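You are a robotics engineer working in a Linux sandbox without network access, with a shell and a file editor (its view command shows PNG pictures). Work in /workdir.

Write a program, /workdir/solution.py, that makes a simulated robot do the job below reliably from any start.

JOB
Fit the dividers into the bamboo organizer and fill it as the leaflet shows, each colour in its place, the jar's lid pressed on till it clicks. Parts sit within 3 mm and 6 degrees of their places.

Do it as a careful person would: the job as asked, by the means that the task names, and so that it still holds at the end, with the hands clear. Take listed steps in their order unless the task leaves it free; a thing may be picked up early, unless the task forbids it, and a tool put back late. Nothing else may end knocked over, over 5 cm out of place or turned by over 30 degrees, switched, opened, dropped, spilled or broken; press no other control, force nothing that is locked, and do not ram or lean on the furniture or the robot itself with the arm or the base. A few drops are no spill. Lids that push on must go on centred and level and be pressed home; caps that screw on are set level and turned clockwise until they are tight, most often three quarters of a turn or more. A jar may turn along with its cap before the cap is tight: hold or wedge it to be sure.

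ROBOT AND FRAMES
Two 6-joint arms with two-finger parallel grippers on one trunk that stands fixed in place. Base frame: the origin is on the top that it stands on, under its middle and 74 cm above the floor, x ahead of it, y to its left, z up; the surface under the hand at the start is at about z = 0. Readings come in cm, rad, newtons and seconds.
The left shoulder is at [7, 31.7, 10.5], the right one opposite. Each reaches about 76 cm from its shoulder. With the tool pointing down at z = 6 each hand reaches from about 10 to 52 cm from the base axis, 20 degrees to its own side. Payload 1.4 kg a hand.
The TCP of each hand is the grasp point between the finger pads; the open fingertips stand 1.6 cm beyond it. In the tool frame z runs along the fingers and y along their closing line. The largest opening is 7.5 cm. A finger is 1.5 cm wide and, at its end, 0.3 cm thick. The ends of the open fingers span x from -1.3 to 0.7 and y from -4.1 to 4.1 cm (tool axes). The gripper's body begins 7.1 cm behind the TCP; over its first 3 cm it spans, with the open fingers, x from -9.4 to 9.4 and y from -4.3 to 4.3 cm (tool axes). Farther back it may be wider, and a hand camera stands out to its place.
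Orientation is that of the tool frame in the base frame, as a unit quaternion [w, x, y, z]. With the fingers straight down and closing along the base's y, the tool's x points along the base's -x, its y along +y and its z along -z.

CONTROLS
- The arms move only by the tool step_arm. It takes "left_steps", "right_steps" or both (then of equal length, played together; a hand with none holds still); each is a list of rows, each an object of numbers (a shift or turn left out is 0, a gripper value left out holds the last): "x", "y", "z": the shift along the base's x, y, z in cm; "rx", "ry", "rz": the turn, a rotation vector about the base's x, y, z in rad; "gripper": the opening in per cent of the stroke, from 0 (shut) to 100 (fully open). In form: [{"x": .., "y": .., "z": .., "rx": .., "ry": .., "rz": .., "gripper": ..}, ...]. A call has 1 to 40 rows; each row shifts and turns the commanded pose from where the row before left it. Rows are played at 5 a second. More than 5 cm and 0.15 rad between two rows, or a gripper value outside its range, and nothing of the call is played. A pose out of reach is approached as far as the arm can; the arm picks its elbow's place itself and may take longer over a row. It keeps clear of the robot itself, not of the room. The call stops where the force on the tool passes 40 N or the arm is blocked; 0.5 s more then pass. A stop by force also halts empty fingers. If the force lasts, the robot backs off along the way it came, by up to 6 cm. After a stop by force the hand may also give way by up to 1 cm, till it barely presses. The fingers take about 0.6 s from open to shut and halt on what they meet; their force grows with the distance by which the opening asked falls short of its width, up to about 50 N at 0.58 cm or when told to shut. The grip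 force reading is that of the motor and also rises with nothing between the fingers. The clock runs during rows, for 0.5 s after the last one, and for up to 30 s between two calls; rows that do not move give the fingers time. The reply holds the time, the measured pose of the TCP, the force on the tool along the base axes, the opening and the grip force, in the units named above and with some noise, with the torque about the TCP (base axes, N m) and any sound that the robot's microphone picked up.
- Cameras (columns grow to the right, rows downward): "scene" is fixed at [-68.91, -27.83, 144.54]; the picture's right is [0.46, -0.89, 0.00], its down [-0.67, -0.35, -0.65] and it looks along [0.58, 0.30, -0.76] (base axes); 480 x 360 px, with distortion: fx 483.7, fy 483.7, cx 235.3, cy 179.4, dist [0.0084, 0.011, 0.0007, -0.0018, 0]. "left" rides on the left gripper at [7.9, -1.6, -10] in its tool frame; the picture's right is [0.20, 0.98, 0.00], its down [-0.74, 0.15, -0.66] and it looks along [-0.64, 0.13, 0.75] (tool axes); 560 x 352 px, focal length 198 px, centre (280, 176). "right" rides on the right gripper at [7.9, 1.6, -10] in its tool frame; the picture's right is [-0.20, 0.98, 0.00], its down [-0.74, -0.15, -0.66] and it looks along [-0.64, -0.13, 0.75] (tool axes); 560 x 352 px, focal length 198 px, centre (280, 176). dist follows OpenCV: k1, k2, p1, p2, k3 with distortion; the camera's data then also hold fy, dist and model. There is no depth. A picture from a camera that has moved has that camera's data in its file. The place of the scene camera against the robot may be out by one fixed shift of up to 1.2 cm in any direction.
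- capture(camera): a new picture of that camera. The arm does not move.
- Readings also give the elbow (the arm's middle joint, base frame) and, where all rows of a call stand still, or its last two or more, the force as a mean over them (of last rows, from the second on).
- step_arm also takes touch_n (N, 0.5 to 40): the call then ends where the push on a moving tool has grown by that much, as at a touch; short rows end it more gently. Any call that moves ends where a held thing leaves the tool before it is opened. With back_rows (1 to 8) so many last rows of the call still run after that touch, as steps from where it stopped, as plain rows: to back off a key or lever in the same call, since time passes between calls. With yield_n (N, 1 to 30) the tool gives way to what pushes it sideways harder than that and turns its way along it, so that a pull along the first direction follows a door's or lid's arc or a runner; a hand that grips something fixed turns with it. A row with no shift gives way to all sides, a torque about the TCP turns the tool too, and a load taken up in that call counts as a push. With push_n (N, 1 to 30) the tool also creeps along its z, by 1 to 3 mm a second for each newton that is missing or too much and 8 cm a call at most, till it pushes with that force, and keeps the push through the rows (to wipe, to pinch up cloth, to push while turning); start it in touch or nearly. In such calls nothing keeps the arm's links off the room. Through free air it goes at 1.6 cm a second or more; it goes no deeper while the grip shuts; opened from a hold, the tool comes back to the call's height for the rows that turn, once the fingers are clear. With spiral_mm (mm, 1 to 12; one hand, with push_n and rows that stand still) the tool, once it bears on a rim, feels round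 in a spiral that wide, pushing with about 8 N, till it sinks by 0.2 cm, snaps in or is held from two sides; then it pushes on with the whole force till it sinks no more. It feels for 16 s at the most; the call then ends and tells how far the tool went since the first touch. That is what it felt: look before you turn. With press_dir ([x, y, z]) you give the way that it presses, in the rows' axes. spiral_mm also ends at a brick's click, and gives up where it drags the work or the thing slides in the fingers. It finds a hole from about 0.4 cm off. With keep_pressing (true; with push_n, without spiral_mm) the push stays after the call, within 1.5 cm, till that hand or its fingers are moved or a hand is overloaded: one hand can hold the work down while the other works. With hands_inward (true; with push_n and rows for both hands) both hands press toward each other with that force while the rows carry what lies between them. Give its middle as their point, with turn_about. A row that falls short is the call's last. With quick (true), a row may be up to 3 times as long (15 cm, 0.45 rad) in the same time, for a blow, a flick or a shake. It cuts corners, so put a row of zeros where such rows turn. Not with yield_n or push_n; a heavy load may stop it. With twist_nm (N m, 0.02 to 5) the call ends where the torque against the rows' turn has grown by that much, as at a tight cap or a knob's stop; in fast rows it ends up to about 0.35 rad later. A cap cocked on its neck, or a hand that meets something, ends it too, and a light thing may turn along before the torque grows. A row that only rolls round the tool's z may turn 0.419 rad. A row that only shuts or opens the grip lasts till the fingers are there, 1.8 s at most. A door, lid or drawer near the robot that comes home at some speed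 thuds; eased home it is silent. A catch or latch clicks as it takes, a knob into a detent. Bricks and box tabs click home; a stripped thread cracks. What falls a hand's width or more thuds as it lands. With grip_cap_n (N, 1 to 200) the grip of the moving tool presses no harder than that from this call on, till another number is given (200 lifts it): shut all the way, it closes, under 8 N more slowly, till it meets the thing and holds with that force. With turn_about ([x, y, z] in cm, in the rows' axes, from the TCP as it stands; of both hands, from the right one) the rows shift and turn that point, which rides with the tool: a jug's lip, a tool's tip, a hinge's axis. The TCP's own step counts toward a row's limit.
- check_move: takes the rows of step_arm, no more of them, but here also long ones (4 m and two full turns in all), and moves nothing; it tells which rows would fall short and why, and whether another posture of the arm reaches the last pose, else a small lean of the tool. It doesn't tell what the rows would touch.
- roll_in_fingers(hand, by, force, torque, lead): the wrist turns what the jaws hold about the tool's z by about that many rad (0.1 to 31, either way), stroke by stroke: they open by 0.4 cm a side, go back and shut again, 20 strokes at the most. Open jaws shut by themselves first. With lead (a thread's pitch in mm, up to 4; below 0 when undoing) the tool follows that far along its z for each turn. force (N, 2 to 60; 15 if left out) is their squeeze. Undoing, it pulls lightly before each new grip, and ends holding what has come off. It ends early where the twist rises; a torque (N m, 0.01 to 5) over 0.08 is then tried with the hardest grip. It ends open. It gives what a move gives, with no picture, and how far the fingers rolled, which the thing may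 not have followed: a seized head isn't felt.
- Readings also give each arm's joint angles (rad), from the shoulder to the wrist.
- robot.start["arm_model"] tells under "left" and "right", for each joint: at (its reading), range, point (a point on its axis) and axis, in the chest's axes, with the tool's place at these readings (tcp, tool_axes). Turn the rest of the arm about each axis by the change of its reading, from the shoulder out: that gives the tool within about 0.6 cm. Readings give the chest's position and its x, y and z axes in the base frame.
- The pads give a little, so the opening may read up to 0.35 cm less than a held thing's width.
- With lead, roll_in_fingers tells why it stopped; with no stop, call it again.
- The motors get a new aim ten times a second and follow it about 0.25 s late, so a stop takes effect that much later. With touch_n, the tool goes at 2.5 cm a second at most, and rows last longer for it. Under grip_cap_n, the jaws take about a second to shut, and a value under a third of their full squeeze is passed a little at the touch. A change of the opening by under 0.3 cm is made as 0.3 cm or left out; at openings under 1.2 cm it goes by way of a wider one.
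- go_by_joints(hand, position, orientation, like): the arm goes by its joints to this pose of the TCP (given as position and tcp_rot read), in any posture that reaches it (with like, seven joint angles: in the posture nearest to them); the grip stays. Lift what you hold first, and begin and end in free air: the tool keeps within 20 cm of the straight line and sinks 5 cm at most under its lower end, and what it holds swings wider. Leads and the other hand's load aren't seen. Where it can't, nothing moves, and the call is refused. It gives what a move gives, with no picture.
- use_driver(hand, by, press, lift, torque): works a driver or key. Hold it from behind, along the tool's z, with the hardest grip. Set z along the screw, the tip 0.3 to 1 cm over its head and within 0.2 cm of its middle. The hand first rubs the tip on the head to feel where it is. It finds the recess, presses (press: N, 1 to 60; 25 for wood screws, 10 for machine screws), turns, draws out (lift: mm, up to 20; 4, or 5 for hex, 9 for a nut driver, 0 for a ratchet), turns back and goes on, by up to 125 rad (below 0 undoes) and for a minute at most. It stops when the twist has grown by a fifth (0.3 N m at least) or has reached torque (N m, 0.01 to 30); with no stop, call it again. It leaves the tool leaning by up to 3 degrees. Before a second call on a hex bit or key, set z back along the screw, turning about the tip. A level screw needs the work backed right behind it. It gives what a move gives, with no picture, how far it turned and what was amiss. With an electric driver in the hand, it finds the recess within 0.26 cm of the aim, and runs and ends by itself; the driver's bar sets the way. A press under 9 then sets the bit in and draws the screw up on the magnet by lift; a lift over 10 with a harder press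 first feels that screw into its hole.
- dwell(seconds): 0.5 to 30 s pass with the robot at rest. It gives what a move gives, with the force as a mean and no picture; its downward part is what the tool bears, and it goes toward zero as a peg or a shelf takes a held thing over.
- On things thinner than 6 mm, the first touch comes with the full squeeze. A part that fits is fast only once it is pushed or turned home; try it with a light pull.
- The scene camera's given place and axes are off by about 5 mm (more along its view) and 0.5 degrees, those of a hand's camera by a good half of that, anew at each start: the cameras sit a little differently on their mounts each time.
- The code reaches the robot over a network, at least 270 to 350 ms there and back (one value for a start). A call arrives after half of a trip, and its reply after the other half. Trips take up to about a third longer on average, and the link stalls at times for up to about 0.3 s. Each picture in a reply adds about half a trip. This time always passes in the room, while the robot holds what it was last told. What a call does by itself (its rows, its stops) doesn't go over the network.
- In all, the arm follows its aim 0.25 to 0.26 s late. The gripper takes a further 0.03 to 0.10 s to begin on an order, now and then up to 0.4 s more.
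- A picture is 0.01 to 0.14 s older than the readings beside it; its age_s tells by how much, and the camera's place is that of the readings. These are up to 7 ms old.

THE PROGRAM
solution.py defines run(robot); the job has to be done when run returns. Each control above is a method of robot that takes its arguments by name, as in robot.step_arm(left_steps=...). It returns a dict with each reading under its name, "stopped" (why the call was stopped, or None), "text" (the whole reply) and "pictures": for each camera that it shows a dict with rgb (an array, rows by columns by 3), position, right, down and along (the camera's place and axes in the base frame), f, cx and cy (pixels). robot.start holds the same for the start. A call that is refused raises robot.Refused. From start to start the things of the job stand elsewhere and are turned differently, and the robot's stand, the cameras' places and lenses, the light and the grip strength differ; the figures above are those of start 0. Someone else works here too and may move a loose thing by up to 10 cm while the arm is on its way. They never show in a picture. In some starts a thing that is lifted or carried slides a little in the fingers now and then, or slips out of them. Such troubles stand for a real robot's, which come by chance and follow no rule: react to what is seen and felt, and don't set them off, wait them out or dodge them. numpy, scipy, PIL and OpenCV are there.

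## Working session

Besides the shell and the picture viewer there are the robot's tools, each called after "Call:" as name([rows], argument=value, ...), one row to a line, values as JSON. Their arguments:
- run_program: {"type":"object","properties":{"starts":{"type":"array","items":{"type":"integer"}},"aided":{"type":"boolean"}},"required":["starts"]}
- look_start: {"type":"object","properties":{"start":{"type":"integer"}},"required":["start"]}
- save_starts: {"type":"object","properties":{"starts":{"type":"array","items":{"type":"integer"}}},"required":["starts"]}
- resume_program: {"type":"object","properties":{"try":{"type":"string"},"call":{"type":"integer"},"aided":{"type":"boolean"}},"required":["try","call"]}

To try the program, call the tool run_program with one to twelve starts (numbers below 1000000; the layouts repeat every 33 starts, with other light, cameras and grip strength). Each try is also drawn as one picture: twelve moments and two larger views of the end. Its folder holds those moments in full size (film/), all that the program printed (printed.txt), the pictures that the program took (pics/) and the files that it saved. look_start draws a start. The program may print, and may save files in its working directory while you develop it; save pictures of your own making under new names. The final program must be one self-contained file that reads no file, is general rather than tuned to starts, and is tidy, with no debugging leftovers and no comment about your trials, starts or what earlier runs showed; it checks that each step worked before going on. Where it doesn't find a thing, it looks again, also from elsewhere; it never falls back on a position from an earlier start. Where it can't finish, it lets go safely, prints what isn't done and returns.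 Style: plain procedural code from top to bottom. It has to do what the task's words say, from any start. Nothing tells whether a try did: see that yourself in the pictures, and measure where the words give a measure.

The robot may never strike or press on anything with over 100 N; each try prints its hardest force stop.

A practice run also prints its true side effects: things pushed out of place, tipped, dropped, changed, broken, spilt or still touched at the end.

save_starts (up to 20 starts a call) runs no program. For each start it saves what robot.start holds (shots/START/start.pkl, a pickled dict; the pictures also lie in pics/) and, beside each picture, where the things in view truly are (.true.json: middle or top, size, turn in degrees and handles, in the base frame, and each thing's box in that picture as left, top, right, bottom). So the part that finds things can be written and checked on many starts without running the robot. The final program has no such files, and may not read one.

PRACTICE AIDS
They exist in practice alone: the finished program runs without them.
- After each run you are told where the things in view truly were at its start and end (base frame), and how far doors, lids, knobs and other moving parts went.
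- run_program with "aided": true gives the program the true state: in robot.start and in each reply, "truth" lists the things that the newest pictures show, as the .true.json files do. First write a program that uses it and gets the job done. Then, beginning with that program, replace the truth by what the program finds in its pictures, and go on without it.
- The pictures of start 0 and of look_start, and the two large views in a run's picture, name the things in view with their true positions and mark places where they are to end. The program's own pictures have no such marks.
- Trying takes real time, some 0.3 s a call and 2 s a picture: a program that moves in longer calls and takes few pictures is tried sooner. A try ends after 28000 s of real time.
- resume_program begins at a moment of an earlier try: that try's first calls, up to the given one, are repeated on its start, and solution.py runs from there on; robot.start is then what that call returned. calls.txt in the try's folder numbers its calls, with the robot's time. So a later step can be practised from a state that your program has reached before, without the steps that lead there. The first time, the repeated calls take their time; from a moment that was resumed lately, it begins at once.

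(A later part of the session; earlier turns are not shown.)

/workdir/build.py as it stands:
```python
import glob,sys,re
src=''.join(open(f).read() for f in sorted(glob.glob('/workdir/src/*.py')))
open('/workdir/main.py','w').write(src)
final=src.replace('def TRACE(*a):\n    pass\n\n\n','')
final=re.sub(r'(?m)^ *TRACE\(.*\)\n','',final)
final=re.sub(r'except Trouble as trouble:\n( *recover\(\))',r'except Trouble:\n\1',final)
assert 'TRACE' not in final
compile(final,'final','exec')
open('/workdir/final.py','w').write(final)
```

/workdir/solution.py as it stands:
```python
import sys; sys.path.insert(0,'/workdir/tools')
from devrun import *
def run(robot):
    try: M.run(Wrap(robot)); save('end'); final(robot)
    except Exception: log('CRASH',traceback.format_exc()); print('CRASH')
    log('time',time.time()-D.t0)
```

```bash
cd /workdir; sed -n 1960,2567p final.py
```

```text
        ends.append(np.array([a, b])[:, free[b]])
        lengths.append(norm(move) * (weights[a] + weights[b])[free[b]] / 2)
    graph = csr_matrix((np.hstack(lengths), np.hstack(ends)), shape=(len(cells),) * 2)
    total, before = dijkstra(graph, directed=False, indices=start, return_predecessors=True)
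    by_turn = cost_by_turn(places.reshape(*size, 4, 4)[:, 26].reshape(-1, 4, 4))
    total += np.broadcast_to(by_turn.reshape(size[0], 1, -1), size).ravel() + weights
    some = np.r_[start, np.argsort(total)[:min(np.isfinite(total).sum(), 9000):3]]
    total = total[some] + (cost_by_place(places[some]) if cost_by_place else 0)
    way = [some[total.argmin()]]
    while way[-1] != start:
        way.append(before[way[-1]])
    way = np.repeat(states[way[::-1]], 2, 0)
    for _ in range(4):
        way[1:-1] = (way[:-2] + 2 * way[1:-1] + way[2:]) / 4
    return about_base(*way.T), total[0] - total.min()


def best_handle(name, way, grips, costs, width):
    """The grip that takes a thing farthest along a way, and the part of the way that it covers."""
    costs = costs + cost_of_grips(way[0] @ grips, 0.3, wide_for(width), obstacles()) + cost_of_repeating(way[0] @ grips)
    grips, costs = grips[np.isfinite(costs)], costs[np.isfinite(costs)]

    def free(tools):
        return np.isfinite(strain(tools)) & (clearance(tools, hand_balls(loose_for(width)), obstacles(name)) > 0.5)

    reached, going = np.zeros(len(grips), int), np.arange(len(grips))
    for k in range(1, len(way), 2):
        going = going[free(way[k] @ grips[going])]
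        # The hand can stop only where it has room to draw back.
        reached[going[free(way[k] @ grips[going] @ BACK)]] = k
    if not reached.any():
        raise Trouble(f'there is no grip for sliding the {name}')
    best = np.argmax(reached + 15 * (reached == len(way) - 1) - costs - 1e3 * (reached == 0))
    return grips[best], way[:reached[best] + 1]


def lead_along(name, way, lift):
    """Slide the held thing along a way over the table, and let go of it."""
    attach(name, 'hand')
    held, first = relative('hand', name), to_twist(inverse(way[0]) @ place_of(name))
    fading = np.linspace(1, 0, len(way))
    try:
        play([reading_for(raised(place @ from_twist(share * first) @ held, lift))
              for place, share in zip(way, fading)] + [reading_for(way[-1] @ held)])
    finally:
        place = place_of(name)
        set_frame(name, None, pose(*place[:2, 3], 0, yaw_of(place)), EXACT)
        loosen_on_table(name, 0.7, 0.08)
        let_go()
    look()


def drag(name, *costs_of):
    """Slide the organizer by a wall, or the rack by two dividers, to where it costs least."""
    # Fingers that closed farther on the two dividers would wedge them out of their slots.
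    (grips, costs), width, force, narrowest, lift = (
        (wall_grips(), 1.0, 30, 0, 0.15) if name == 'organizer' else (clamp_grips(), 3.7, 5, 2.95, 0))
    for _ in range(8):
        for other in missing():
            with suppress(NotFound):
                search_for(other)
        way, gain = way_on_table(name, *costs_of)
        if gain < 8:
            return
        grip, way = best_handle(name, way, grips, costs, width)
        planned = {other: place_of(other) for other in LOOSE_THINGS if is_there(other)}
        S.tried.append(way[0] @ grip)
        reach_for(name, grip, wide_for(width), 0.3)
        S.tried.pop()
        if apart(way[0], place_of(name)) > 1.5 or any(
                other in S.lost or norm((place_of(other) - place)[:2, 3]) > 1.2 for other, place in planned.items()):
            slide(place_of('hand') @ BACK, 0.7)
        else:
            close_on(name, width, force, narrowest)
            lead_along(name, way, lift)


def arrange():
    """Slide the organizer and the rack to where the arm can work at both."""
    drag('organizer', cost_of_filling, cost_to_rack)
    drag('rack', cost_of_emptying)


def make_way_for(name):
    """Slide the organizer to where this part, as it can be taken, can also be put in."""
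    item = PARTS[name]
    seat = inverse(place_of('organizer')) @ seat_of(name)
    costs = cost_of_usual_grips(name).min(1)
    around_it = obstacles('organizer')
    drag('organizer', lambda places: 3 * effort_for(name, places @ seat, item.entry + 1.5, costs),
         lambda places: 3 * effort_for(name, places @ seat, item.entry + 1.5, costs, around_it))


# ---------------------------------------------------------------- finding fallen parts

def is_there(name):
    return name in S.known and name not in S.lost


def filling(name):
    """Points all through a thing, counted from its middle, and their colours."""
    model = SHAPES[name]
    points = model.half * np.random.default_rng(0).uniform(-1, 1, (600, 3))
    heights = ((points + model.middle) @ model.planes[..., :3].transpose(0, 2, 1) + model.planes[:, None, :, 3]).max(-1)
    inside = np.flatnonzero(heights.min(0) < 0)[:160]
    return points[inside], model.colours[heights.argmin(0)[inside]]


def weigh_evidence(view, name):
    """Add to a view how far off the known things are at each pixel, and its votes for a part's colours."""
    recall(view)
    height, width = view.clear.shape
    pixels = np.dstack(np.meshgrid(np.arange(1.5, width, 4), np.arange(1.5, height, 4)))
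    view.depth, known = (np.float32(found).reshape(pixels.shape[:2]).repeat(4, 0).repeat(4, 1)
                         for found in cast(rays_through(view, pixels.reshape(-1, 2)), S.known)[:2])
    view.to_camera, view.votes = inverse(place_of('camera')), {}
    for colour in set(SHAPES[name].colours):
        vote = cv2.blur(2 * view.likely[colour] / (view.likely.sum(0) + 0.3) - 1, (4, 4))
        view.votes[colour] = view.clear * np.minimum(vote, known != colour)
    if name == 'jar':
        # In the shade its mouth is not white, but it is never green like its bottom.
        view.votes[WHITE] = -2 * view.votes[COLOUR_NAMES.index('green')]
    return view


def votes_at(view, pixels, colours):
    return sum(sample(vote, pixels) * (colours == colour) for colour, vote in view.votes.items())


def support(views, points, colours):
    """How much the views speak for these colours at these points. Hidden points get no votes."""
    total = 0
    for view in views:
        seen = carry(view.to_camera, points)
        pixels = project(view, seen)
        total += votes_at(view, pixels, colours) * (sample(view.depth, pixels) > seen[..., 2].clip(3) - 0.2)
    return total


def sighting(views, name, near):
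    """The point round this one at which the views best show a part's colour, and how well."""
    steps = np.arange(-24, 24.1, 0.75)
    offsets = np.stack(np.meshgrid(steps, steps, [0.3, 1.5, 3, 5, 7]), -1)
    points = offsets + near * [1, 1, 0]
    votes = support(views, points, np.bincount(filling(name)[1]).argmax())
    votes = cv2.blur(np.float32(votes), (2, 2)) - 0.008 * norm(offsets * [1, 1, 3])
    votes[inland(points) < -10] = -1
    return points.reshape(-1, 3)[votes.argmax()], votes.max()


def refined(views, name, place):
    """The pose near this one at which a part's edges fit the views, their share found and further votes for it."""
    points = filling(name)[0] + SHAPES[name].middle
    for spread in (0.5, 0.2):
        set_frame(name, None, place, EXACT)
        loosen(name, np.repeat([spread, spread / 4], 3), pose(*SHAPES[name].middle))
        information, pull, shares, votes = inverse(uncertainty(name)), np.zeros(6), [], 0
        for view in views:
            recall(view)
            result = fit(view, [name])
            if agrees(result, -1):
                information, pull = information + result.information, pull + result.information @ result.twist
                shares.append(result.share)
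                votes += result.creases * (name == 'stand')
            pixels = project(view, carry(relative(name, 'camera'), points))
            votes += votes_at(view, pixels, cast(rays_through(view, pixels), S.known + [name])[1]).mean()
        place = place @ from_twist(np.linalg.solve(information, pull))
    return place, np.sum(shares) / max(len(shares), 2), votes / len(views)


def ways_to_rest(name):
    """Poses in which a part rests on the table with its middle over the origin: upright first, upside down last."""
    quarters = [(0, 0), (1, 0), (2, 0)] if len(PARTS[name].turns) > 2 else [(0, 0), (0, 1), (0, -1), (0, 2)]
    if name == 'stand':
        quarters[1:1] = [(1, 0), (-1, 0)]
    turns = pose(0, 0, 0, 0, *np.pi / 2 * np.array(quarters).T)
    return pose(z=abs(turns[:, 2, :3]) @ SHAPES[name].half) @ turns @ pose(*-SHAPES[name].middle)


def poses_in(views, name, near):
    """Poses near a point in which a part would fill the patches of its colours: resting on the table, or anyhow."""
    (points, colours), middle = filling(name), SHAPES[name].middle
    size = SHAPES[name].half.max() / 2 + 0.5

    def best_of(poses, seed, spread, count):
        stages = [(width, int(count * share)) for width, share in ((0.8, 5), (0.35, 3), (0.2, 2), (0.1, 1), (0.04, 1))]
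        best, _ = best_draw(lambda draws: support(views, carry(poses(draws), points + middle), colours).mean(-1),
                            [seed], spread, stages)
        return poses(best[None])[0]

    def anyhow(draws):
        places = pose(*draws[:, :3].T)
        places[:, :3, :3] = Rotation.from_rotvec(draws[:, 3:]).as_matrix()
        return places @ pose(*-middle)

    places = [best_of(lambda draws: pose(*draws[:, :2].T, 0, draws[:, 2]) @ way, [*near[:2], 0], [size, size, 2], 250)
              for way in ways_to_rest(name)]
    places += list(best_of(anyhow, [*near, 0, 0, 0], np.repeat([size, 1.6], 3), 1000) @
                   pose(*middle, roll=[0, np.pi]) @ pose(*-middle))
    if name in DIVIDERS or name == 'stand':
        return places + [place @ pose(yaw=np.pi) for place in places if name in DIVIDERS] + [
            place @ pose(*middle, pitch=np.pi) @ pose(*-middle) for place in places if abs(place[2, 2]) < 0.7]
    axes, origins = np.array(places)[:, :3, 2:].T
    return list(pose(*origins, np.arctan2(axes[1], axes[0]), np.arccos(axes[2].clip(-1, 1))))


def locate(name, view, near):
    """If a view shows a part's colour near this point, look from several sides and measure how it lies."""
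    S.known = [other for other in S.known if other != name]
    views = [weigh_evidence(view, name)]
    for aside in (-0.9, 0.9, 0, None):
        near, strength = sighting(views[-3:], name, near)
        if strength < 0.35 or is_there(name):
            return
        if aside is not None:
            with suppress(NoWay):
                view = look_at(near, polar(pose(*near))[1] + aside, tilt=(12 + 18 * abs(aside)) * DEG)
                views.append(weigh_evidence(view, name))
    views = views[-3:]
    likely = [place for place in (S.taken_from, seat_of(name)) if norm(place[:3, 3] - near) < 12]
    found = [refined(views, name, place) for place in [*poses_in(views, name, near), *likely]]
    place, share, votes = max(found, key=lambda match: match[1] + match[2])
    set_frame(name, None, place, np.repeat([0.25, 0.05], 3))
    if share > 0.62:
        S.known.append(name)
        S.lost.discard(name)
        for view in views:
            recall(view)
            follow(view, name)
        if near_seat(name):
            attach(name, PARTS[name].home)
        elif over_organizer(name):
            attach(name, 'organizer')
    note_reply(S.reply)


def search_for(name):
    """Look for a lost thing round its last place, and then all over the table."""
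    radius, azimuth, _ = polar(place_of(name))
    spots = [(radius, azimuth, 0), (radius - 7, azimuth + 6 / radius, -0.5), (radius - 7, azimuth - 6 / radius, 0.5),
             (radius + 7, azimuth, 0)] + [(r + 6, a * DEG, 0) for r, a, _, _ in NEAR_LOOKS + FAR_LOOKS]
    for radius, azimuth, aside in spots:
        if is_there(name):
            return
        with suppress(NoWay):
            point = about_base(radius, azimuth, 0)[:3, 3]
            view = look_at(point, azimuth + aside, name)
            if name in PARTS and not is_there(name) and riding_with(name) == [name]:
                locate(name, view, point)
    if not is_there(name):
        raise NotFound(f'the {name} was not found')


# ---------------------------------------------------------------- setting parts down and standing them up

def rests_for(name):
    """Poses in which a part can stand or lie on the freest spots of the table."""
    radius, azimuth = combinations([20, 25, 30, 36, 42], np.arange(-88, 41, 4) * DEG)
    spots = about_base(radius, azimuth, 0)
    room = inland(spots[:, :3, 3]) + 3
    for other in obstacles(name):
        local = carry(inverse(place_of(other)), spots[:, :3, 3]) - SHAPES[other].middle
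        room = np.minimum(room, norm((abs(local) - SHAPES[other].half).clip(0)[:, :2]))
    spots = spots.reshape(5, -1, 4, 4)[range(5), room.reshape(5, -1).argmax(1)]
    ways = ways_to_rest(name)[:1 if name in DIVIDERS else -1]
    rests = (spots[:, None, None] @ pose(yaw=np.arange(12) * 30 * DEG)[:, None] @ ways).reshape(-1, 4, 4)
    return rests[clearance(raised(rests, 1), skin_of(name, name), obstacles(name)) > 0.9]


def slots_for(name):
    return place_of('rack') @ pose(0, SLOTS[name], SLOT_FLOOR, [0, np.pi])


def best_rest(name, rests, costs, held):
    """The rest that costs least for a part that is held at this pose of the hand against it."""
    costs = costs + cost_of_grips(rests @ held, 2.2, loose_for(S.width), obstacles(name))
    if not np.isfinite(costs.min(initial=np.inf)):
        raise NoWay(f'the {name} cannot be set down as it is held')
    return rests[costs.argmin()]


def set_down(name, rests, costs):
    """Set the held part down in the rest that costs least, and let go of it."""
    base, entry = ('rack', 1.2) if name in DIVIDERS else (None, 0)
    rest = best_rest(name, rests, costs, relative('hand', name))
    travel(raised(rest, 2.2) @ relative('hand', name))
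    rest = inverse(place_of(base)) @ rest
    for offset in TRIAL_OFFSETS:
        for height in (0.9, 0.4):
            look()
            settle(raised(place_of(base) @ rest @ offset, entry + height) @ relative('hand', name), 0.08)
        press_down(3, entry + 0.55)
        if relative(name, base)[2, 3] < rest[2, 3] + 0.6:
            break
    else:
        raise Trouble(f'the {name} cannot be set down')
    let_go()
    set_frame(name, base, rest, np.repeat([0.15, 0.02], 3))
    if stands_upright(name):
        S.fallen.discard(name)
    look(name)


def put_aside(name):
    """Put the held part down safely: a divider into the rack, another part on the table."""
    rests = slots_for(name) if name in DIVIDERS else rests_for(name)
    set_down(name, rests, 30 * (rests[:, 2, 2] < 0.9) + 0.05 * apart(place_of(name), rests))


def level(name):
    """Turn a divider that has swung in the fingers back, by standing it on the table and gripping it anew."""
    swung = relative('hand', name)
    upright = pose(*carry(swung, PADS[:3, 3])[0]) @ pose(*-carry(S.grip, PADS[:3, 3])[0]) @ S.grip
    tool = best_rest(name, rests_for(name), 0, upright) @ upright
    depth = -carry(tool @ inverse(swung), SHAPES[name].corners)[:, 2].min()
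    travel(raised(tool, depth + 1.5))
    slide(raised(tool, 0.4), 0.25)
    press_down(8, 0.5)
    # It settles on its edge between the loosened fingers.
    S.held, tool = None, pose(*(place_of('hand') - tool)[:2, 3]) @ tool
    set_frame(name, None, tool @ inverse(upright), EXACT)
    set_opening(loose_for(S.width))
    settle(tool, 0.15)
    close_on(name, S.width, 200)
    set_frame(name, 'hand', inverse(upright), EXACT)
    allow_for_moving(name)
    slide(raised(tool, 2.2), 0.5)
    look()


def stands_upright(name):
    return place_of(name)[2, 2] > 0.98


def odd_grips(name):
    """Grips on a part from all sides, in sets: its width there, the grips and their costs."""
    model, width = SHAPES[name], PARTS[name].width
    if name in DIVIDERS:
        holds = [(width, pose(np.linspace(-0.8, 0.8, 7) * model.half[0], 0, 3.0), 180)]
    elif name == 'stand':
        holds = [(width, pose([-4.2, 0, 4.2, -4.2, 0, 4.2], 0, [1, 1, 1, 4.4, 4.4, 4.4]), 180),
                 (5.4, pose([-4.6, -1.7, 1.7, 4.6], 0, 2.7, roll=np.pi / 2), 180),
                 (2 * HOLE_PITCH - HOLE, pose(0, 0, [5.3], np.pi / 2), 40)]
    elif name in POLISHES:
        holds = [(width, pose(z=[5.9]), 105), (3.3, pose(z=[1.9]), 180)]
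    else:
        holds = [(width, pose(z=[0.7] if name == 'lid' else [5.3, 3.5, 1.7]), 180)]
    for width, spots, swing in holds:
        spot, heading, tilt, back = combinations(range(len(spots)), [0, np.pi], np.arange(-swing, swing + 1, 10) * DEG,
                                                 [0, 0.45])
        grips = spots[spot] @ grip_at(0, 0, 0, heading, tilt) @ pose(z=-back)
        fits = carry(inverse(grips), model.corners)[..., 2].min(1) > -6.3
        yield width, grips[fits], (0.5 * norm(spots[spot, :3, 3] - model.middle) + 3 * back)[fits]


def shift(name, away_from=None):
    """Take a part as it lies and set it down upright, or else in a way from which that can be done."""
    turns, sets = PARTS[name].turns, list(odd_grips(name))
    rests = slots_for(name) if name in DIVIDERS else rests_for(name)
    reaching = np.hstack([costs + cost_of_grips(rests[:, None] @ grips, 2.2, narrow_for(width), obstacles(name))
                          for width, grips, costs in sets])
    to_go = np.where(rests[:, 2, 2] > 0.9, 0.05 * apart(place_of(name), rests), np.inf)
    for _ in range(3):
        to_go = np.minimum(to_go, (reaching + (reaching + to_go[:, None]).min(0, initial=np.inf)).min(1) + 8)
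    if away_from:
        to_go[norm(rests[:, :2, 3] - place_of(away_from)[:2, 3]) < 15] = np.inf
    taking = np.vstack([cost_of_taking(name, turns @ grips[:, None], narrow_for(width)) for width, grips, _ in sets])
    grips = turns @ np.vstack([grips for _, grips, _ in sets])[:, None]
    row, turn = cheapest_grip(name, grips, taking + (reaching + to_go[:, None]).min(0, initial=np.inf)[:, None])
    grasp(name, grips[row, turn], lift_for(name), [width for width, some, _ in sets for _ in some][row])
    set_down(name, rests @ inverse(turns[turn]), to_go)


def clear_round(name):
    """Move the nearest loose part away from one that cannot be gripped."""
    middle = carry(place_of(name), SHAPES[name].middle)[0]
    gaps = {other: norm(place_of(other)[:3, 3] - middle) for other in PARTS
            if other != name and is_there(other) and S.frames[other].parent is None}
    for other in sorted(gaps, key=gaps.get):
        with suppress(NoGrip):
            if gaps[other] < 14:
                return shift(other, name)
    raise NoGrip(f'there is no grip for the {name}')


# ---------------------------------------------------------------- the survey

# Poses for looking round: radius and azimuth about the arm's base, height and tilt.
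NEAR_LOOKS = [(27, 25, 17, 22), (27, -10, 17, 22), (23, -20, 15, 6), (27, -45, 17, 22), (23, -50, 15, 6),
              (22, -80, 15, 6), (16, -70, 14.5, 0), (16, -25, 14.5, 0), (23, 10, 15, 6)]
FAR_LOOKS = [(42, 12, 15, 30), (44, -14, 15, 34), (38, -35, 15, 22), (36, -58, 15, 22), (30, -78, 15, 15)]


def go_and_look_from(radius, azimuth, height, tilt):
    travel(around(radius, azimuth * DEG, height, tilt * DEG))
    return take_picture()


def missing():
    return [name for name in LOOSE_THINGS if name not in S.known or name in S.lost]


def survey():
    """Look over the table and find everything on it."""
    pictures = [go_and_look_from(*place) for place in NEAR_LOOKS]
    S.table_colour = colour_of_table(pictures)
    views = [make_view(pictures[k]) for k in (2, 8, 1, 0, 3, 4, 5, 7, 6)]
    for view in views[:3]:
        fit_fingers(view)
    for view in views[:5]:
        observe(view, sought=['organizer'])
    for place in FAR_LOOKS:
        if 'organizer' not in S.known:
            views.insert(0, make_view(go_and_look_from(*place)))
            observe(views[0], sought=['organizer'])
    if 'organizer' not in S.known:
        raise NotFound('the organizer was not found')
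    find_leaflet(views[:-2])
    turn_organizer_right(views[:4])
    for view in views:
        observe(view)
    note_reply(S.reply)
    radius, azimuth, _ = polar(place_of('organizer'))
    closer = [look_at(about_base(radius, azimuth + aside, 0)[:3, 3] + [0, 0, 3], azimuth + aside, tilt=28 * DEG)
              for aside in (8 * DEG, -8 * DEG)]
    turn_organizer_right(closer)
    if 'leaflet' in S.known:
        radius, azimuth, _ = polar(place_of('leaflet'))
        closer.append(look_at(about_base(min(radius - 6, 50), azimuth, 0)[:3, 3], azimuth, tilt=28 * DEG))
    find_leaflet(closer + views[:-2])
    for view in closer:
        observe(view)
    for place in FAR_LOOKS:
        if missing():
            observe(make_view(go_and_look_from(*place)))
    S.table = known_table()


# ---------------------------------------------------------------- the job

def near_seat(name):
    """Tell if a part stands about over its seat, and down on it at all its corners."""
    offset = off_seat(name)
    height = abs(offset[2]) + abs(offset[3:5]) @ SHAPES[name].half[1::-1]
    return name != S.held and norm(offset[:2]) < 0.9 and height < (0.7 if name == 'lid' else 0.35)


def sits_well(name, tolerance):
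    centred = name not in LOOSE_IN_CELLS + LIPSTICKS or norm(way_to_middle(name)) < tolerance
    return is_there(name) and near_seat(name) and centred and (name != 'lid' or S.snapped)


def inspect(name):
    """Measure a part in its place. One that is loose in its cell is looked at from several sides."""
    item, seat = PARTS[name], seat_of(name)
    azimuth = polar(seat)[1]
    if name in DIVIDERS:
        headings = azimuth + wrap(yaw_of(seat) + np.array([-2.2, -0.9, 0.9, 2.2]) - azimuth)
        headings, seen = sorted(headings, key=lambda heading: abs(heading - azimuth))[:3], 0
    else:
        headings, seen = azimuth + np.array([0.7, -0.7, 0]), int(name in look(item.home, name).seen)
    for heading in headings:
        if seen < (3 if name in LOOSE_IN_CELLS else 1):
            with suppress(NoWay):
                seen += name in look_at(seat[:3, 3] + [0, 0, 4], heading, name).seen
    if not seen:
        S.lost.add(name)
    elif near_seat(name) and (name != 'lid' or S.snapped):
        # Knowing that it is down on its seat makes the measurements sharper. A snapped lid has no play either.
        slack = 0.02 if name == 'lid' else 9
        hold_to(name, item.home, item.place @ turn_on_seat(name), [slack, slack, 0.01, 0.002, 0.002, 9])


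def recover():
    """After a trouble, see what the fingers still hold and take the hand clear."""
    name, S.held = S.held, None
    send([{}] * 3)
    if name and still_holds():
        S.held = name
    elif name:
        for part in riding_with(name)[::-1]:
            attach(part, None)
            S.known.remove(part)
        if name not in ('stand', 'lid'):
            S.fallen.add(name)
        set_opening(wide_for(S.width))
    with suppress(Trouble):
        if S.held:
            slide(raised(place_of('hand'), lift_for(name)), 0.5)
        elif name:
            slide(place_of('hand') @ pose(z=-2), 0.6)
            slide(raised(place_of('hand'), max(10 - place_of('hand')[2, 3], 0)))
        elif clearance(place_of('hand')[None], hand_balls(S.opening), obstacles() + ['body zone'])[0] < 1:
            slide(place_of('hand') @ BACK, 0.6)
    look()


def pick_up(name):
    """Take a part so that it can be put in. If that needs it, first move the part or what is in the way."""
    for attempt in range(7):
        if stands_upright(name) or name in DIVIDERS:
            with suppress(NoGrip):
                return grasp(name, choose_grip(name), lift_for(name))
        can_be_taken = np.isfinite(cost_of_usual_grips(name).min())
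        if can_be_taken and stands_upright(name) and attempt % 2 == 0:
            make_way_for(name)
        elif not can_be_taken and S.frames[name].parent == 'rack' and attempt == 0:
            drag('rack', cost_of_emptying)
        else:
            try:
                shift(name)
            except NoGrip:
                clear_round(name)
    raise NoGrip(f'there is no grip for the {name}')


def see_to(name):
    """Get a part into its place, trying again when something goes wrong. Tells if it is there."""
    taken_in_try, S.tried = 0, []
    for tries, tolerance in enumerate(np.linspace(0.17, 0.26, 10)):
        try:
            for needed in ('organizer', PARTS[name].home, S.frames[name].parent, name):
                if needed not in (None, 'hand', S.held):
                    search_for(needed)
            if S.held and tries > taken_in_try + 1:
                with suppress(NoWay):
                    put_aside(name)
            if not near_seat(name):
                if not S.held:
                    taken_in_try = tries
                    pick_up(name)
                put_in(name)
            elif tries and not sits_well(name, tolerance):
                centre(name, 0.5 * (tries % 2 == 0))
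            inspect(name)
            if sits_well(name, tolerance):
                return True
        except NotFound as trouble:
            print(f'Stopped: {trouble}.')
            break
        except Trouble:
            recover()
    return sits_well(name, np.inf)


def prepare():
    """Find everything, and bring the organizer and the rack within reach."""
    survey()
    for _ in range(6):
        try:
            search_for('organizer')
            search_for('rack')
            arrange()
            middle = place_of('organizer')[:3, 3] + [0, 0, 3]
            if not turn_organizer_right([look_at(middle, polar(pose(*middle))[1], tilt=24 * DEG)], 1.08):
                return
        except NotFound:
            raise
        except Trouble:
            recover()


def out_of_place():
    """Look over the filled organizer. Gives the things in it that do not sit well."""
    azimuth, things = polar(place_of('organizer'))[1], [name for name in PARTS if name not in DIVIDERS]
    for name in LOOSE_IN_CELLS:
        loosen_on_table(name, 0.06, 0.01)
    for aside in (-0.5, 0.5):
        with suppress(NoWay):
            look_at(place_of('organizer')[:3, 3] + [0, 0, 5], azimuth + aside, *things, tilt=24 * DEG)
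    return [name for name in things if not sits_well(name, 0.26)]


def leave():
    """Put down what the hand still holds, and take it clear of everything."""
    if S.held:
        with suppress(Trouble):
            put_aside(S.held)
    if S.held:
        with suppress(Trouble):
            press_down(3, lowest_point(S.held))
        with suppress(Trouble):
            let_go()
    for azimuth in (-40, 0, -70):
        with suppress(Trouble):
            return travel(around(24, azimuth * DEG, 17, 0.3))


def run(robot):
    S.robot = robot
    start_estimates(robot.start)
    # The filled stand and the closed jar are measured a second time.
    to_do = [*DIVIDERS, *POLISHES, *['stand', *LIPSTICKS] * 2, 'jar', 'lid', 'jar']
    try:
        prepare()
        for checks_left in (2, 1, 0):
            while to_do and see_to(to_do[0]):
                to_do.pop(0)
            if to_do or not checks_left:
                break
            to_do = out_of_place()
            if not to_do:
                break
    except (Trouble, robot.Refused) as trouble:
        print(f'Stopped: {trouble}.')
    with suppress(robot.Refused):
        leave()
    print('Not done: ' + ', '.join(dict.fromkeys(to_do)) + '.' if to_do else 'All parts are in place.')
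```

```bash
cd /workdir; sed -i 's/TRIAL_OFFSETS/SEAT_OFFSETS/g' src/*.py; grep -l TRIAL_OFFSETS tools/*.py; python3 build.py
python3 - <<'E'
import ast,collections,re
src=open('final.py').read(); t=ast.parse(src)
loads=collections.Counter(n.id for n in ast.walk(t) if isinstance(n,ast.Name) and isinstance(n.ctx,ast.Load))
for n in t.body:
    names=[]
    if isinstance(n,(ast.FunctionDef,ast.ClassDef)): names=[n.name]
    elif isinstance(n,ast.Assign): names=[m.id for tg in n.targets for m in ast.walk(tg) if isinstance(m,ast.Name)]
    elif isinstance(n,(ast.Import,ast.ImportFrom)): names=[a.asname or a.name for a in n.names]
    for k in names:
        if not loads[k]: print('unused top',k)
for f in ast.walk(t):
    if isinstance(f,ast.FunctionDef):
        L={n.id for n in ast.walk(f) if isinstance(n,ast.Name) and isinstance(n.ctx,ast.Load)}
        St={n.id for n in ast.walk(f) if isinstance(n,ast.Name) and isinstance(n.ctx,ast.Store)}|{a.arg for a in f.args.args}
        u=St-L-{'_'}
        if u: print(f.name,u)
at=collections.defaultdict(set)
for n in ast.walk(t):
    if isinstance(n,ast.Attribute) and isinstance(n.value,ast.Name) and n.value.id=='S': at[n.attr].add(type(n.ctx).__name__)
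print({k:v for k,v in at.items() if v!={'Load','Store'}})
import builtins
defined={n.id for n in ast.walk(t) if isinstance(n,ast.Name) and isinstance(n.ctx,ast.Store)}|{n.name for n in ast.walk(t) if isinstance(n,(ast.FunctionDef,ast.ClassDef))}|{a.arg for n in ast.walk(t) if isinstance(n,ast.arguments) for a in n.args+([n.vararg] if n.vararg else [])+([n.kwarg] if n.kwarg else [])+n.kwonlyargs}|{a.asname or a.name for n in ast.walk(t) if isinstance(n,(ast.Import,ast.ImportFrom)) for a in n.names}|{n.name for n in ast.walk(t) if isinstance(n,ast.ExceptHandler) and n.name}
print('undefined',[k for k in loads if k not in defined and not hasattr(builtins,k)])
print(max(map(len,src.splitlines())))
E
cp final.py solution.py; cp -r src /tmp/src_048; md5sum solution.py
```

```text
unused top run
locate {'votes'}
{}
undefined []
120
7f056b539dad24a60fe798e6e758fb31  solution.py
```

```bash
cd /workdir; grep -n "place, share, votes = max" src/*.py; sed -i 's/place, share, votes = max(found/place, share, _ = max(found/' src/k_fallen.py; python3 build.py; cp final.py solution.py; rm -rf /tmp/src_048; cp -r src /tmp/src_048; md5sum solution.py; python3 -c "import solution; print('imports')"
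```

```text
src/k_fallen.py:132:    place, share, votes = max(found, key=lambda match: match[1] + match[2])
b2c788bf05b5f4a658aba61df4d544d0  solution.py
imports
```

Call:
run_program(starts=[120,121,122,123,124,125], aided=false)

```text
start 120: the program ran to its end; ended at 1355 s after 911 calls; force stops 0; side effects: none; picture: runs/048_start120/film.png
truly, at the start (base frame, cm): bamboo organizer middle [38.7, 27.1, 2.3], turned -132.0 degrees; long divider middle [59.0, 42.9, 2.5], turned -157.0 degrees; long divider middle [57.6, 46.0, 2.5], turned -157.0 degrees; cross divider middle [56.3, 49.2, 2.5], turned -157.0 degrees; cross divider middle [55.0, 52.3, 2.5], turned -157.0 degrees; short divider middle [53.6, 55.4, 2.5], turned -157.0 degrees; red nail polish middle [23.0, 17.3, 4.0], turned -127.0 degrees; teal nail polish middle [14.9, 16.6, 4.0], turned -134.0 degrees; yellow nail polish middle [10.0, 12.0, 4.0], turned -137.0 degrees; blue nail polish middle [2.6, 11.5, 4.0], turned -111.0 degrees; lipstick stand middle [36.4, 0.0, 2.7], turned -96.0 degrees; pink lipstick middle [28.8, 14.3, 3.6], turned -116.0 degrees; orange lipstick middle [18.9, 12.4, 3.6], turned -141.0 degrees; purple lipstick middle [25.7, 8.5, 3.6], turned -124.0 degrees; cotton swab jar middle [13.8, -5.5, 3.5], turned -149.0 degrees; jar lid middle [30.3, -10.4, 0.7], turned -127.0 degrees
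truly, at the end (base frame, cm): bamboo organizer middle [38.2, 26.6, 2.3], turned 163.0 degrees; long divider middle [37.7, 25.3, 2.5], turned 163.0 degrees; long divider middle [39.0, 29.5, 2.5], turned 163.0 degrees; cross divider middle [39.5, 26.2, 2.5], turned -107.0 degrees; cross divider middle [43.7, 25.0, 2.5], turned -107.0 degrees; short divider middle [33.2, 25.6, 2.5], turned -107.0 degrees; red nail polish middle [47.4, 29.4, 4.5], turned -117.0 degrees; teal nail polish middle [43.0, 30.6, 4.5], turned -128.0 degrees; yellow nail polish middle [46.0, 25.1, 4.5], turned -98.0 degrees; blue nail polish middle [41.9, 26.4, 4.5], turned -93.0 degrees; lipstick stand middle [35.5, 32.9, 3.2], turned -17.0 degrees; pink lipstick middle [38.7, 31.9, 6.9], turned -117.0 degrees; orange lipstick middle [35.4, 32.9, 6.9], turned -120.0 degrees; purple lipstick middle [32.3, 33.8, 6.9], turned -59.0 degrees; cotton swab jar middle [29.9, 24.4, 4.0], turned -139.0 degrees; jar lid middle [29.9, 24.4, 7.4], turned -126.0 degrees
All parts are in place.

start 121: the program ran to its end; ended at 1530 s after 1026 calls; force stops 0; side effects: none; picture: runs/048_start121/film.png
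truly, at the start (base frame, cm): bamboo organizer middle [51.3, 7.0, 2.3], turned 171.0 degrees; long divider middle [78.4, 3.9, 2.5], turned -166.0 degrees; long divider middle [77.6, 7.2, 2.5], turned -166.0 degrees; cross divider middle [76.8, 10.5, 2.5], turned -166.0 degrees; cross divider middle [76.0, 13.8, 2.5], turned -166.0 degrees; short divider middle [75.2, 17.1, 2.5], turned -166.0 degrees; red nail polish middle [38.0, 22.7, 4.0], turned -173.0 degrees; teal nail polish middle [29.6, 19.4, 4.0], turned -163.0 degrees; yellow nail polish middle [19.4, 19.1, 4.0], turned -156.0 degrees; blue nail polish middle [12.3, 17.1, 4.0], turned 169.0 degrees; lipstick stand middle [31.0, -2.4, 2.7], turned -160.0 degrees; pink lipstick middle [47.2, -7.8, 3.6], turned -144.0 degrees; orange lipstick middle [27.9, 12.9, 3.6], turned -167.0 degrees; purple lipstick middle [19.0, 10.4, 3.6], turned -145.0 degrees; cotton swab jar middle [14.5, 3.3, 3.5], turned 177.0 degrees; jar lid middle [17.1, -14.4, 0.7], turned 178.0 degrees
truly, at the end (base frame, cm): bamboo organizer middle [49.4, 25.8, 2.3], turned 132.0 degrees; long divider middle [48.4, 24.9, 2.5], turned 132.0 degrees; long divider middle [51.6, 27.7, 2.5], turned 132.0 degrees; cross divider middle [50.3, 24.8, 2.5], turned -138.0 degrees; cross divider middle [53.3, 21.4, 2.5], turned -138.0 degrees; short divider middle [44.7, 27.5, 2.5], turned -138.0 degrees; red nail polish middle [58.6, 23.3, 4.5], turned -165.0 degrees; teal nail polish middle [55.8, 26.6, 4.5], turned -171.0 degrees; yellow nail polish middle [55.2, 20.3, 4.5], turned -164.0 degrees; blue nail polish middle [52.6, 23.6, 4.5], turned 171.0 degrees; lipstick stand middle [50.4, 32.5, 3.2], turned 133.0 degrees; pink lipstick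 middle [52.8, 29.9, 6.9], turned -136.0 degrees; orange lipstick middle [50.3, 32.5, 6.9], turned -122.0 degrees; purple lipstick middle [48.2, 35.0, 6.9], turned -126.0 degrees; cotton swab jar middle [41.1, 28.2, 4.0], turned -167.0 degrees; jar lid middle [41.1, 28.2, 7.4], turned -149.0 degrees
All parts are in place.

start 122: the program ran to its end; ended at 1482 s after 1032 calls; force stops 0; side effects: none; picture: runs/048_start122/film.png
truly, at the start (base frame, cm): bamboo organizer middle [37.8, 25.4, 2.3], turned -150.0 degrees; long divider middle [56.8, 40.5, 2.5], turned -158.0 degrees; long divider middle [55.5, 43.7, 2.5], turned -158.0 degrees; cross divider middle [54.2, 46.8, 2.5], turned -158.0 degrees; cross divider middle [52.9, 49.9, 2.5], turned -158.0 degrees; short divider middle [51.6, 53.1, 2.5], turned -158.0 degrees; red nail polish middle [17.4, 21.9, 4.0], turned -112.0 degrees; teal nail polish middle [23.0, 16.1, 4.0], turned -160.0 degrees; yellow nail polish middle [12.1, 24.5, 4.0], turned -130.0 degrees; blue nail polish middle [10.2, 4.0, 4.0], turned -135.0 degrees; lipstick stand middle [30.6, 3.2, 2.7], turned -104.0 degrees; pink lipstick middle [44.4, 11.2, 3.6], turned -118.0 degrees; orange lipstick middle [21.1, 10.0, 3.6], turned -155.0 degrees; purple lipstick middle [13.8, 8.3, 3.6], turned -146.0 degrees; cotton swab jar middle [14.6, -4.3, 3.5], turned -146.0 degrees; jar lid middle [27.6, -12.0, 0.7], turned -149.0 degrees
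truly, at the end (base frame, cm): bamboo organizer middle [36.3, 25.8, 2.3], turned 160.0 degrees; long divider middle [35.8, 24.5, 2.5], turned 160.0 degrees; long divider middle [37.4, 28.6, 2.5], turned 160.0 degrees; cross divider middle [37.6, 25.3, 2.5], turned -110.0 degrees; cross divider middle [41.8, 23.8, 2.5], turned -110.0 degrees; short divider middle [31.4, 25.1, 2.5], turned -110.0 degrees; red nail polish middle [45.6, 28.0, 4.5], turned -109.0 degrees; teal nail polish middle [41.5, 29.5, 4.5], turned -150.0 degrees; yellow nail polish middle [44.1, 23.8, 4.5], turned -18.0 degrees; blue nail polish middle [39.9, 25.3, 4.5], turned -91.0 degrees; lipstick stand middle [34.1, 32.1, 3.2], turned -20.0 degrees; pink lipstick middle [37.2, 30.9, 6.9], turned -111.0 degrees; orange lipstick middle [34.0, 32.1, 6.9], turned -167.0 degrees; purple lipstick middle [30.9, 33.4, 6.9], turned -95.0 degrees; cotton swab jar middle [27.9, 24.1, 4.0], turned -137.0 degrees; jar lid middle [27.9, 24.1, 7.4], turned -144.0 degrees
All parts are in place.

start 123: the program ran to its end; ended at 1334 s after 854 calls; force stops 0; side effects: none; picture: runs/048_start123/film.png
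truly, at the start (base frame, cm): bamboo organizer middle [41.0, 22.3, 2.3], turned -117.0 degrees; long divider middle [63.1, 36.5, 2.5], turned -135.0 degrees; long divider middle [60.8, 38.9, 2.5], turned -135.0 degrees; cross divider middle [58.4, 41.4, 2.5], turned -135.0 degrees; cross divider middle [56.0, 43.8, 2.5], turned -135.0 degrees; short divider middle [53.6, 46.2, 2.5], turned -135.0 degrees; red nail polish middle [22.1, 31.5, 4.0], turned -95.0 degrees; teal nail polish middle [16.2, 22.4, 4.0], turned -159.0 degrees; yellow nail polish middle [19.1, 15.0, 4.0], turned -156.0 degrees; blue nail polish middle [10.3, 6.1, 4.0], turned -119.0 degrees; lipstick stand middle [29.0, 4.0, 2.7], turned -145.0 degrees; pink lipstick middle [28.1, 11.6, 3.6], turned -128.0 degrees; orange lipstick middle [23.0, 10.4, 3.6], turned -157.0 degrees; purple lipstick middle [12.4, 12.5, 3.6], turned -110.0 degrees; cotton swab jar middle [16.3, -0.2, 3.5], turned -115.0 degrees; jar lid middle [31.3, -8.7, 0.7], turned -106.0 degrees
truly, at the end (base frame, cm): bamboo organizer middle [39.3, 22.2, 2.3], turned 154.0 degrees; long divider middle [38.6, 21.0, 2.5], turned 154.0 degrees; long divider middle [40.6, 24.9, 2.5], turned 154.0 degrees; cross divider middle [40.6, 21.7, 2.5], turned -116.0 degrees; cross divider middle [44.5, 19.7, 2.5], turned -116.0 degrees; short divider middle [34.3, 22.0, 2.5], turned -116.0 degrees; red nail polish middle [48.7, 23.3, 4.5], turned -120.0 degrees; teal nail polish middle [44.9, 25.2, 4.5], turned 165.0 degrees; yellow nail polish middle [46.9, 19.3, 4.5], turned -155.0 degrees; blue nail polish middle [42.9, 21.3, 4.5], turned -73.0 degrees; lipstick stand middle [37.7, 28.7, 3.2], turned 154.0 degrees; pink lipstick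 middle [40.6, 27.2, 6.9], turned -134.0 degrees; orange lipstick middle [37.6, 28.8, 6.9], turned -130.0 degrees; purple lipstick middle [34.6, 30.2, 6.9], turned -86.0 degrees; cotton swab jar middle [30.9, 21.5, 4.0], turned -102.0 degrees; jar lid middle [30.9, 21.5, 7.4], turned -102.0 degrees
All parts are in place.

start 124: the program ran to its end; ended at 1371 s after 854 calls; force stops 0; side effects: none; picture: runs/048_start124/film.png
truly, at the start (base frame, cm): bamboo organizer middle [41.1, 22.2, 2.3], turned -152.0 degrees; long divider middle [57.4, 47.3, 2.5], turned -128.0 degrees; long divider middle [54.7, 49.4, 2.5], turned -128.0 degrees; cross divider middle [52.0, 51.5, 2.5], turned -128.0 degrees; cross divider middle [49.4, 53.6, 2.5], turned -128.0 degrees; short divider middle [46.7, 55.7, 2.5], turned -128.0 degrees; red nail polish middle [22.8, 32.3, 4.0], turned -102.0 degrees; teal nail polish middle [15.0, 25.5, 4.0], turned -128.0 degrees; yellow nail polish middle [18.3, 20.1, 4.0], turned -142.0 degrees; blue nail polish middle [14.7, 9.0, 4.0], turned -149.0 degrees; lipstick stand middle [30.3, 2.4, 2.7], turned -127.0 degrees; pink lipstick middle [26.3, 12.8, 3.6], turned -135.0 degrees; orange lipstick middle [22.5, 10.1, 3.6], turned -135.0 degrees; purple lipstick middle [22.3, 4.8, 3.6], turned -134.0 degrees; cotton swab jar middle [14.7, -0.4, 3.5], turned -121.0 degrees; jar lid middle [27.9, -10.5, 0.7], turned -157.0 degrees
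truly, at the end (base frame, cm): bamboo organizer middle [38.9, 29.5, 2.3], turned 166.0 degrees; long divider middle [38.6, 28.2, 2.5], turned 166.0 degrees; long divider middle [39.6, 32.4, 2.5], turned 166.0 degrees; cross divider middle [40.3, 29.2, 2.5], turned -104.0 degrees; cross divider middle [44.6, 28.1, 2.5], turned -104.0 degrees; short divider middle [34.1, 28.3, 2.5], turned -103.0 degrees; red nail polish middle [47.9, 32.6, 4.5], turned -106.0 degrees; teal nail polish middle [43.7, 33.8, 4.5], turned 117.0 degrees; yellow nail polish middle [46.9, 28.4, 4.5], turned -141.0 degrees; blue nail polish middle [42.5, 29.4, 4.5], turned -109.0 degrees; lipstick stand middle [35.8, 35.7, 3.2], turned -14.0 degrees; pink lipstick middle [39.1, 34.9, 6.9], turned -124.0 degrees; orange lipstick middle [35.7, 35.6, 6.9], turned -129.0 degrees; purple lipstick middle [32.5, 36.5, 6.9], turned -68.0 degrees; cotton swab jar middle [30.7, 27.1, 4.0], turned -88.0 degrees; jar lid middle [30.7, 27.1, 7.4], turned -154.0 degrees
All parts are in place.

start 125: the program ran to its end; ended at 1364 s after 890 calls; force stops 0; side effects: none; picture: runs/048_start125/film.png
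truly, at the start (base frame, cm): bamboo organizer middle [38.7, 27.1, 2.3], turned -136.0 degrees; long divider middle [63.1, 41.3, 2.5], turned -135.0 degrees; long divider middle [60.6, 43.6, 2.5], turned -135.0 degrees; cross divider middle [58.2, 46.0, 2.5], turned -135.0 degrees; cross divider middle [55.8, 48.4, 2.5], turned -135.0 degrees; short divider middle [53.4, 50.8, 2.5], turned -135.0 degrees; red nail polish middle [22.9, 31.4, 4.0], turned -110.0 degrees; teal nail polish middle [18.6, 24.5, 4.0], turned -129.0 degrees; yellow nail polish middle [7.5, 15.6, 4.0], turned -126.0 degrees; blue nail polish middle [11.5, 8.3, 4.0], turned -172.0 degrees; lipstick stand middle [29.9, 4.0, 2.7], turned -149.0 degrees; pink lipstick middle [21.3, 19.1, 3.6], turned -146.0 degrees; orange lipstick middle [26.2, 16.7, 3.6], turned -165.0 degrees; purple lipstick middle [22.0, 9.4, 3.6], turned -117.0 degrees; cotton swab jar middle [18.4, -0.7, 3.5], turned -138.0 degrees; jar lid middle [32.9, -3.9, 0.7], turned -122.0 degrees
truly, at the end (base frame, cm): bamboo organizer middle [39.3, 26.6, 2.3], turned 163.0 degrees; long divider middle [38.9, 25.3, 2.5], turned 163.0 degrees; long divider middle [40.2, 29.5, 2.5], turned 163.0 degrees; cross divider middle [40.6, 26.1, 2.5], turned -107.0 degrees; cross divider middle [44.8, 24.8, 2.5], turned -107.0 degrees; short divider middle [34.4, 25.6, 2.5], turned -107.0 degrees; red nail polish middle [48.4, 29.2, 4.5], turned -119.0 degrees; teal nail polish middle [44.3, 30.6, 4.5], turned -65.0 degrees; yellow nail polish middle [47.2, 25.0, 4.5], turned -87.0 degrees; blue nail polish middle [42.9, 26.4, 4.5], turned -132.0 degrees; lipstick stand middle [36.5, 32.9, 3.2], turned 163.0 degrees; pink lipstick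 middle [39.9, 31.9, 6.9], turned -145.0 degrees; orange lipstick middle [36.6, 32.9, 6.9], turned 170.0 degrees; purple lipstick middle [33.4, 33.9, 6.9], turned -48.0 degrees; cotton swab jar middle [31.1, 24.6, 4.0], turned -128.0 degrees; jar lid middle [31.1, 24.6, 7.4], turned -119.0 degrees
All parts are in place.
```

```bash
cd /workdir; ls runs/048_start120 runs/048_start120/film; ls runs/048_start120/pics | tail -3; head -5 runs/048_start120/calls.txt; cat runs/048_start120/printed.txt; df -h /workdir | tail -1
```

```text
runs/048_start120:
calls.txt
film
film.png
pics
printed.txt
solution.py

runs/048_start120/film:
00_0s.png
01_46s.png
02_106s.png
03_155s.png
04_218s.png
05_309s.png
06_474s.png
07_657s.png
08_825s.png
09_970s.png
10_1206s.png
11_1355s.png
965_left.png
968_left.json
968_left.png
1 0.2 s check_move
2 4.2 s step_arm
3 4.5 s capture
4 4.9 s check_move
5 7.8 s step_arm
All parts are in place.
/dev/vda        252G   22G   60G  27% /
```

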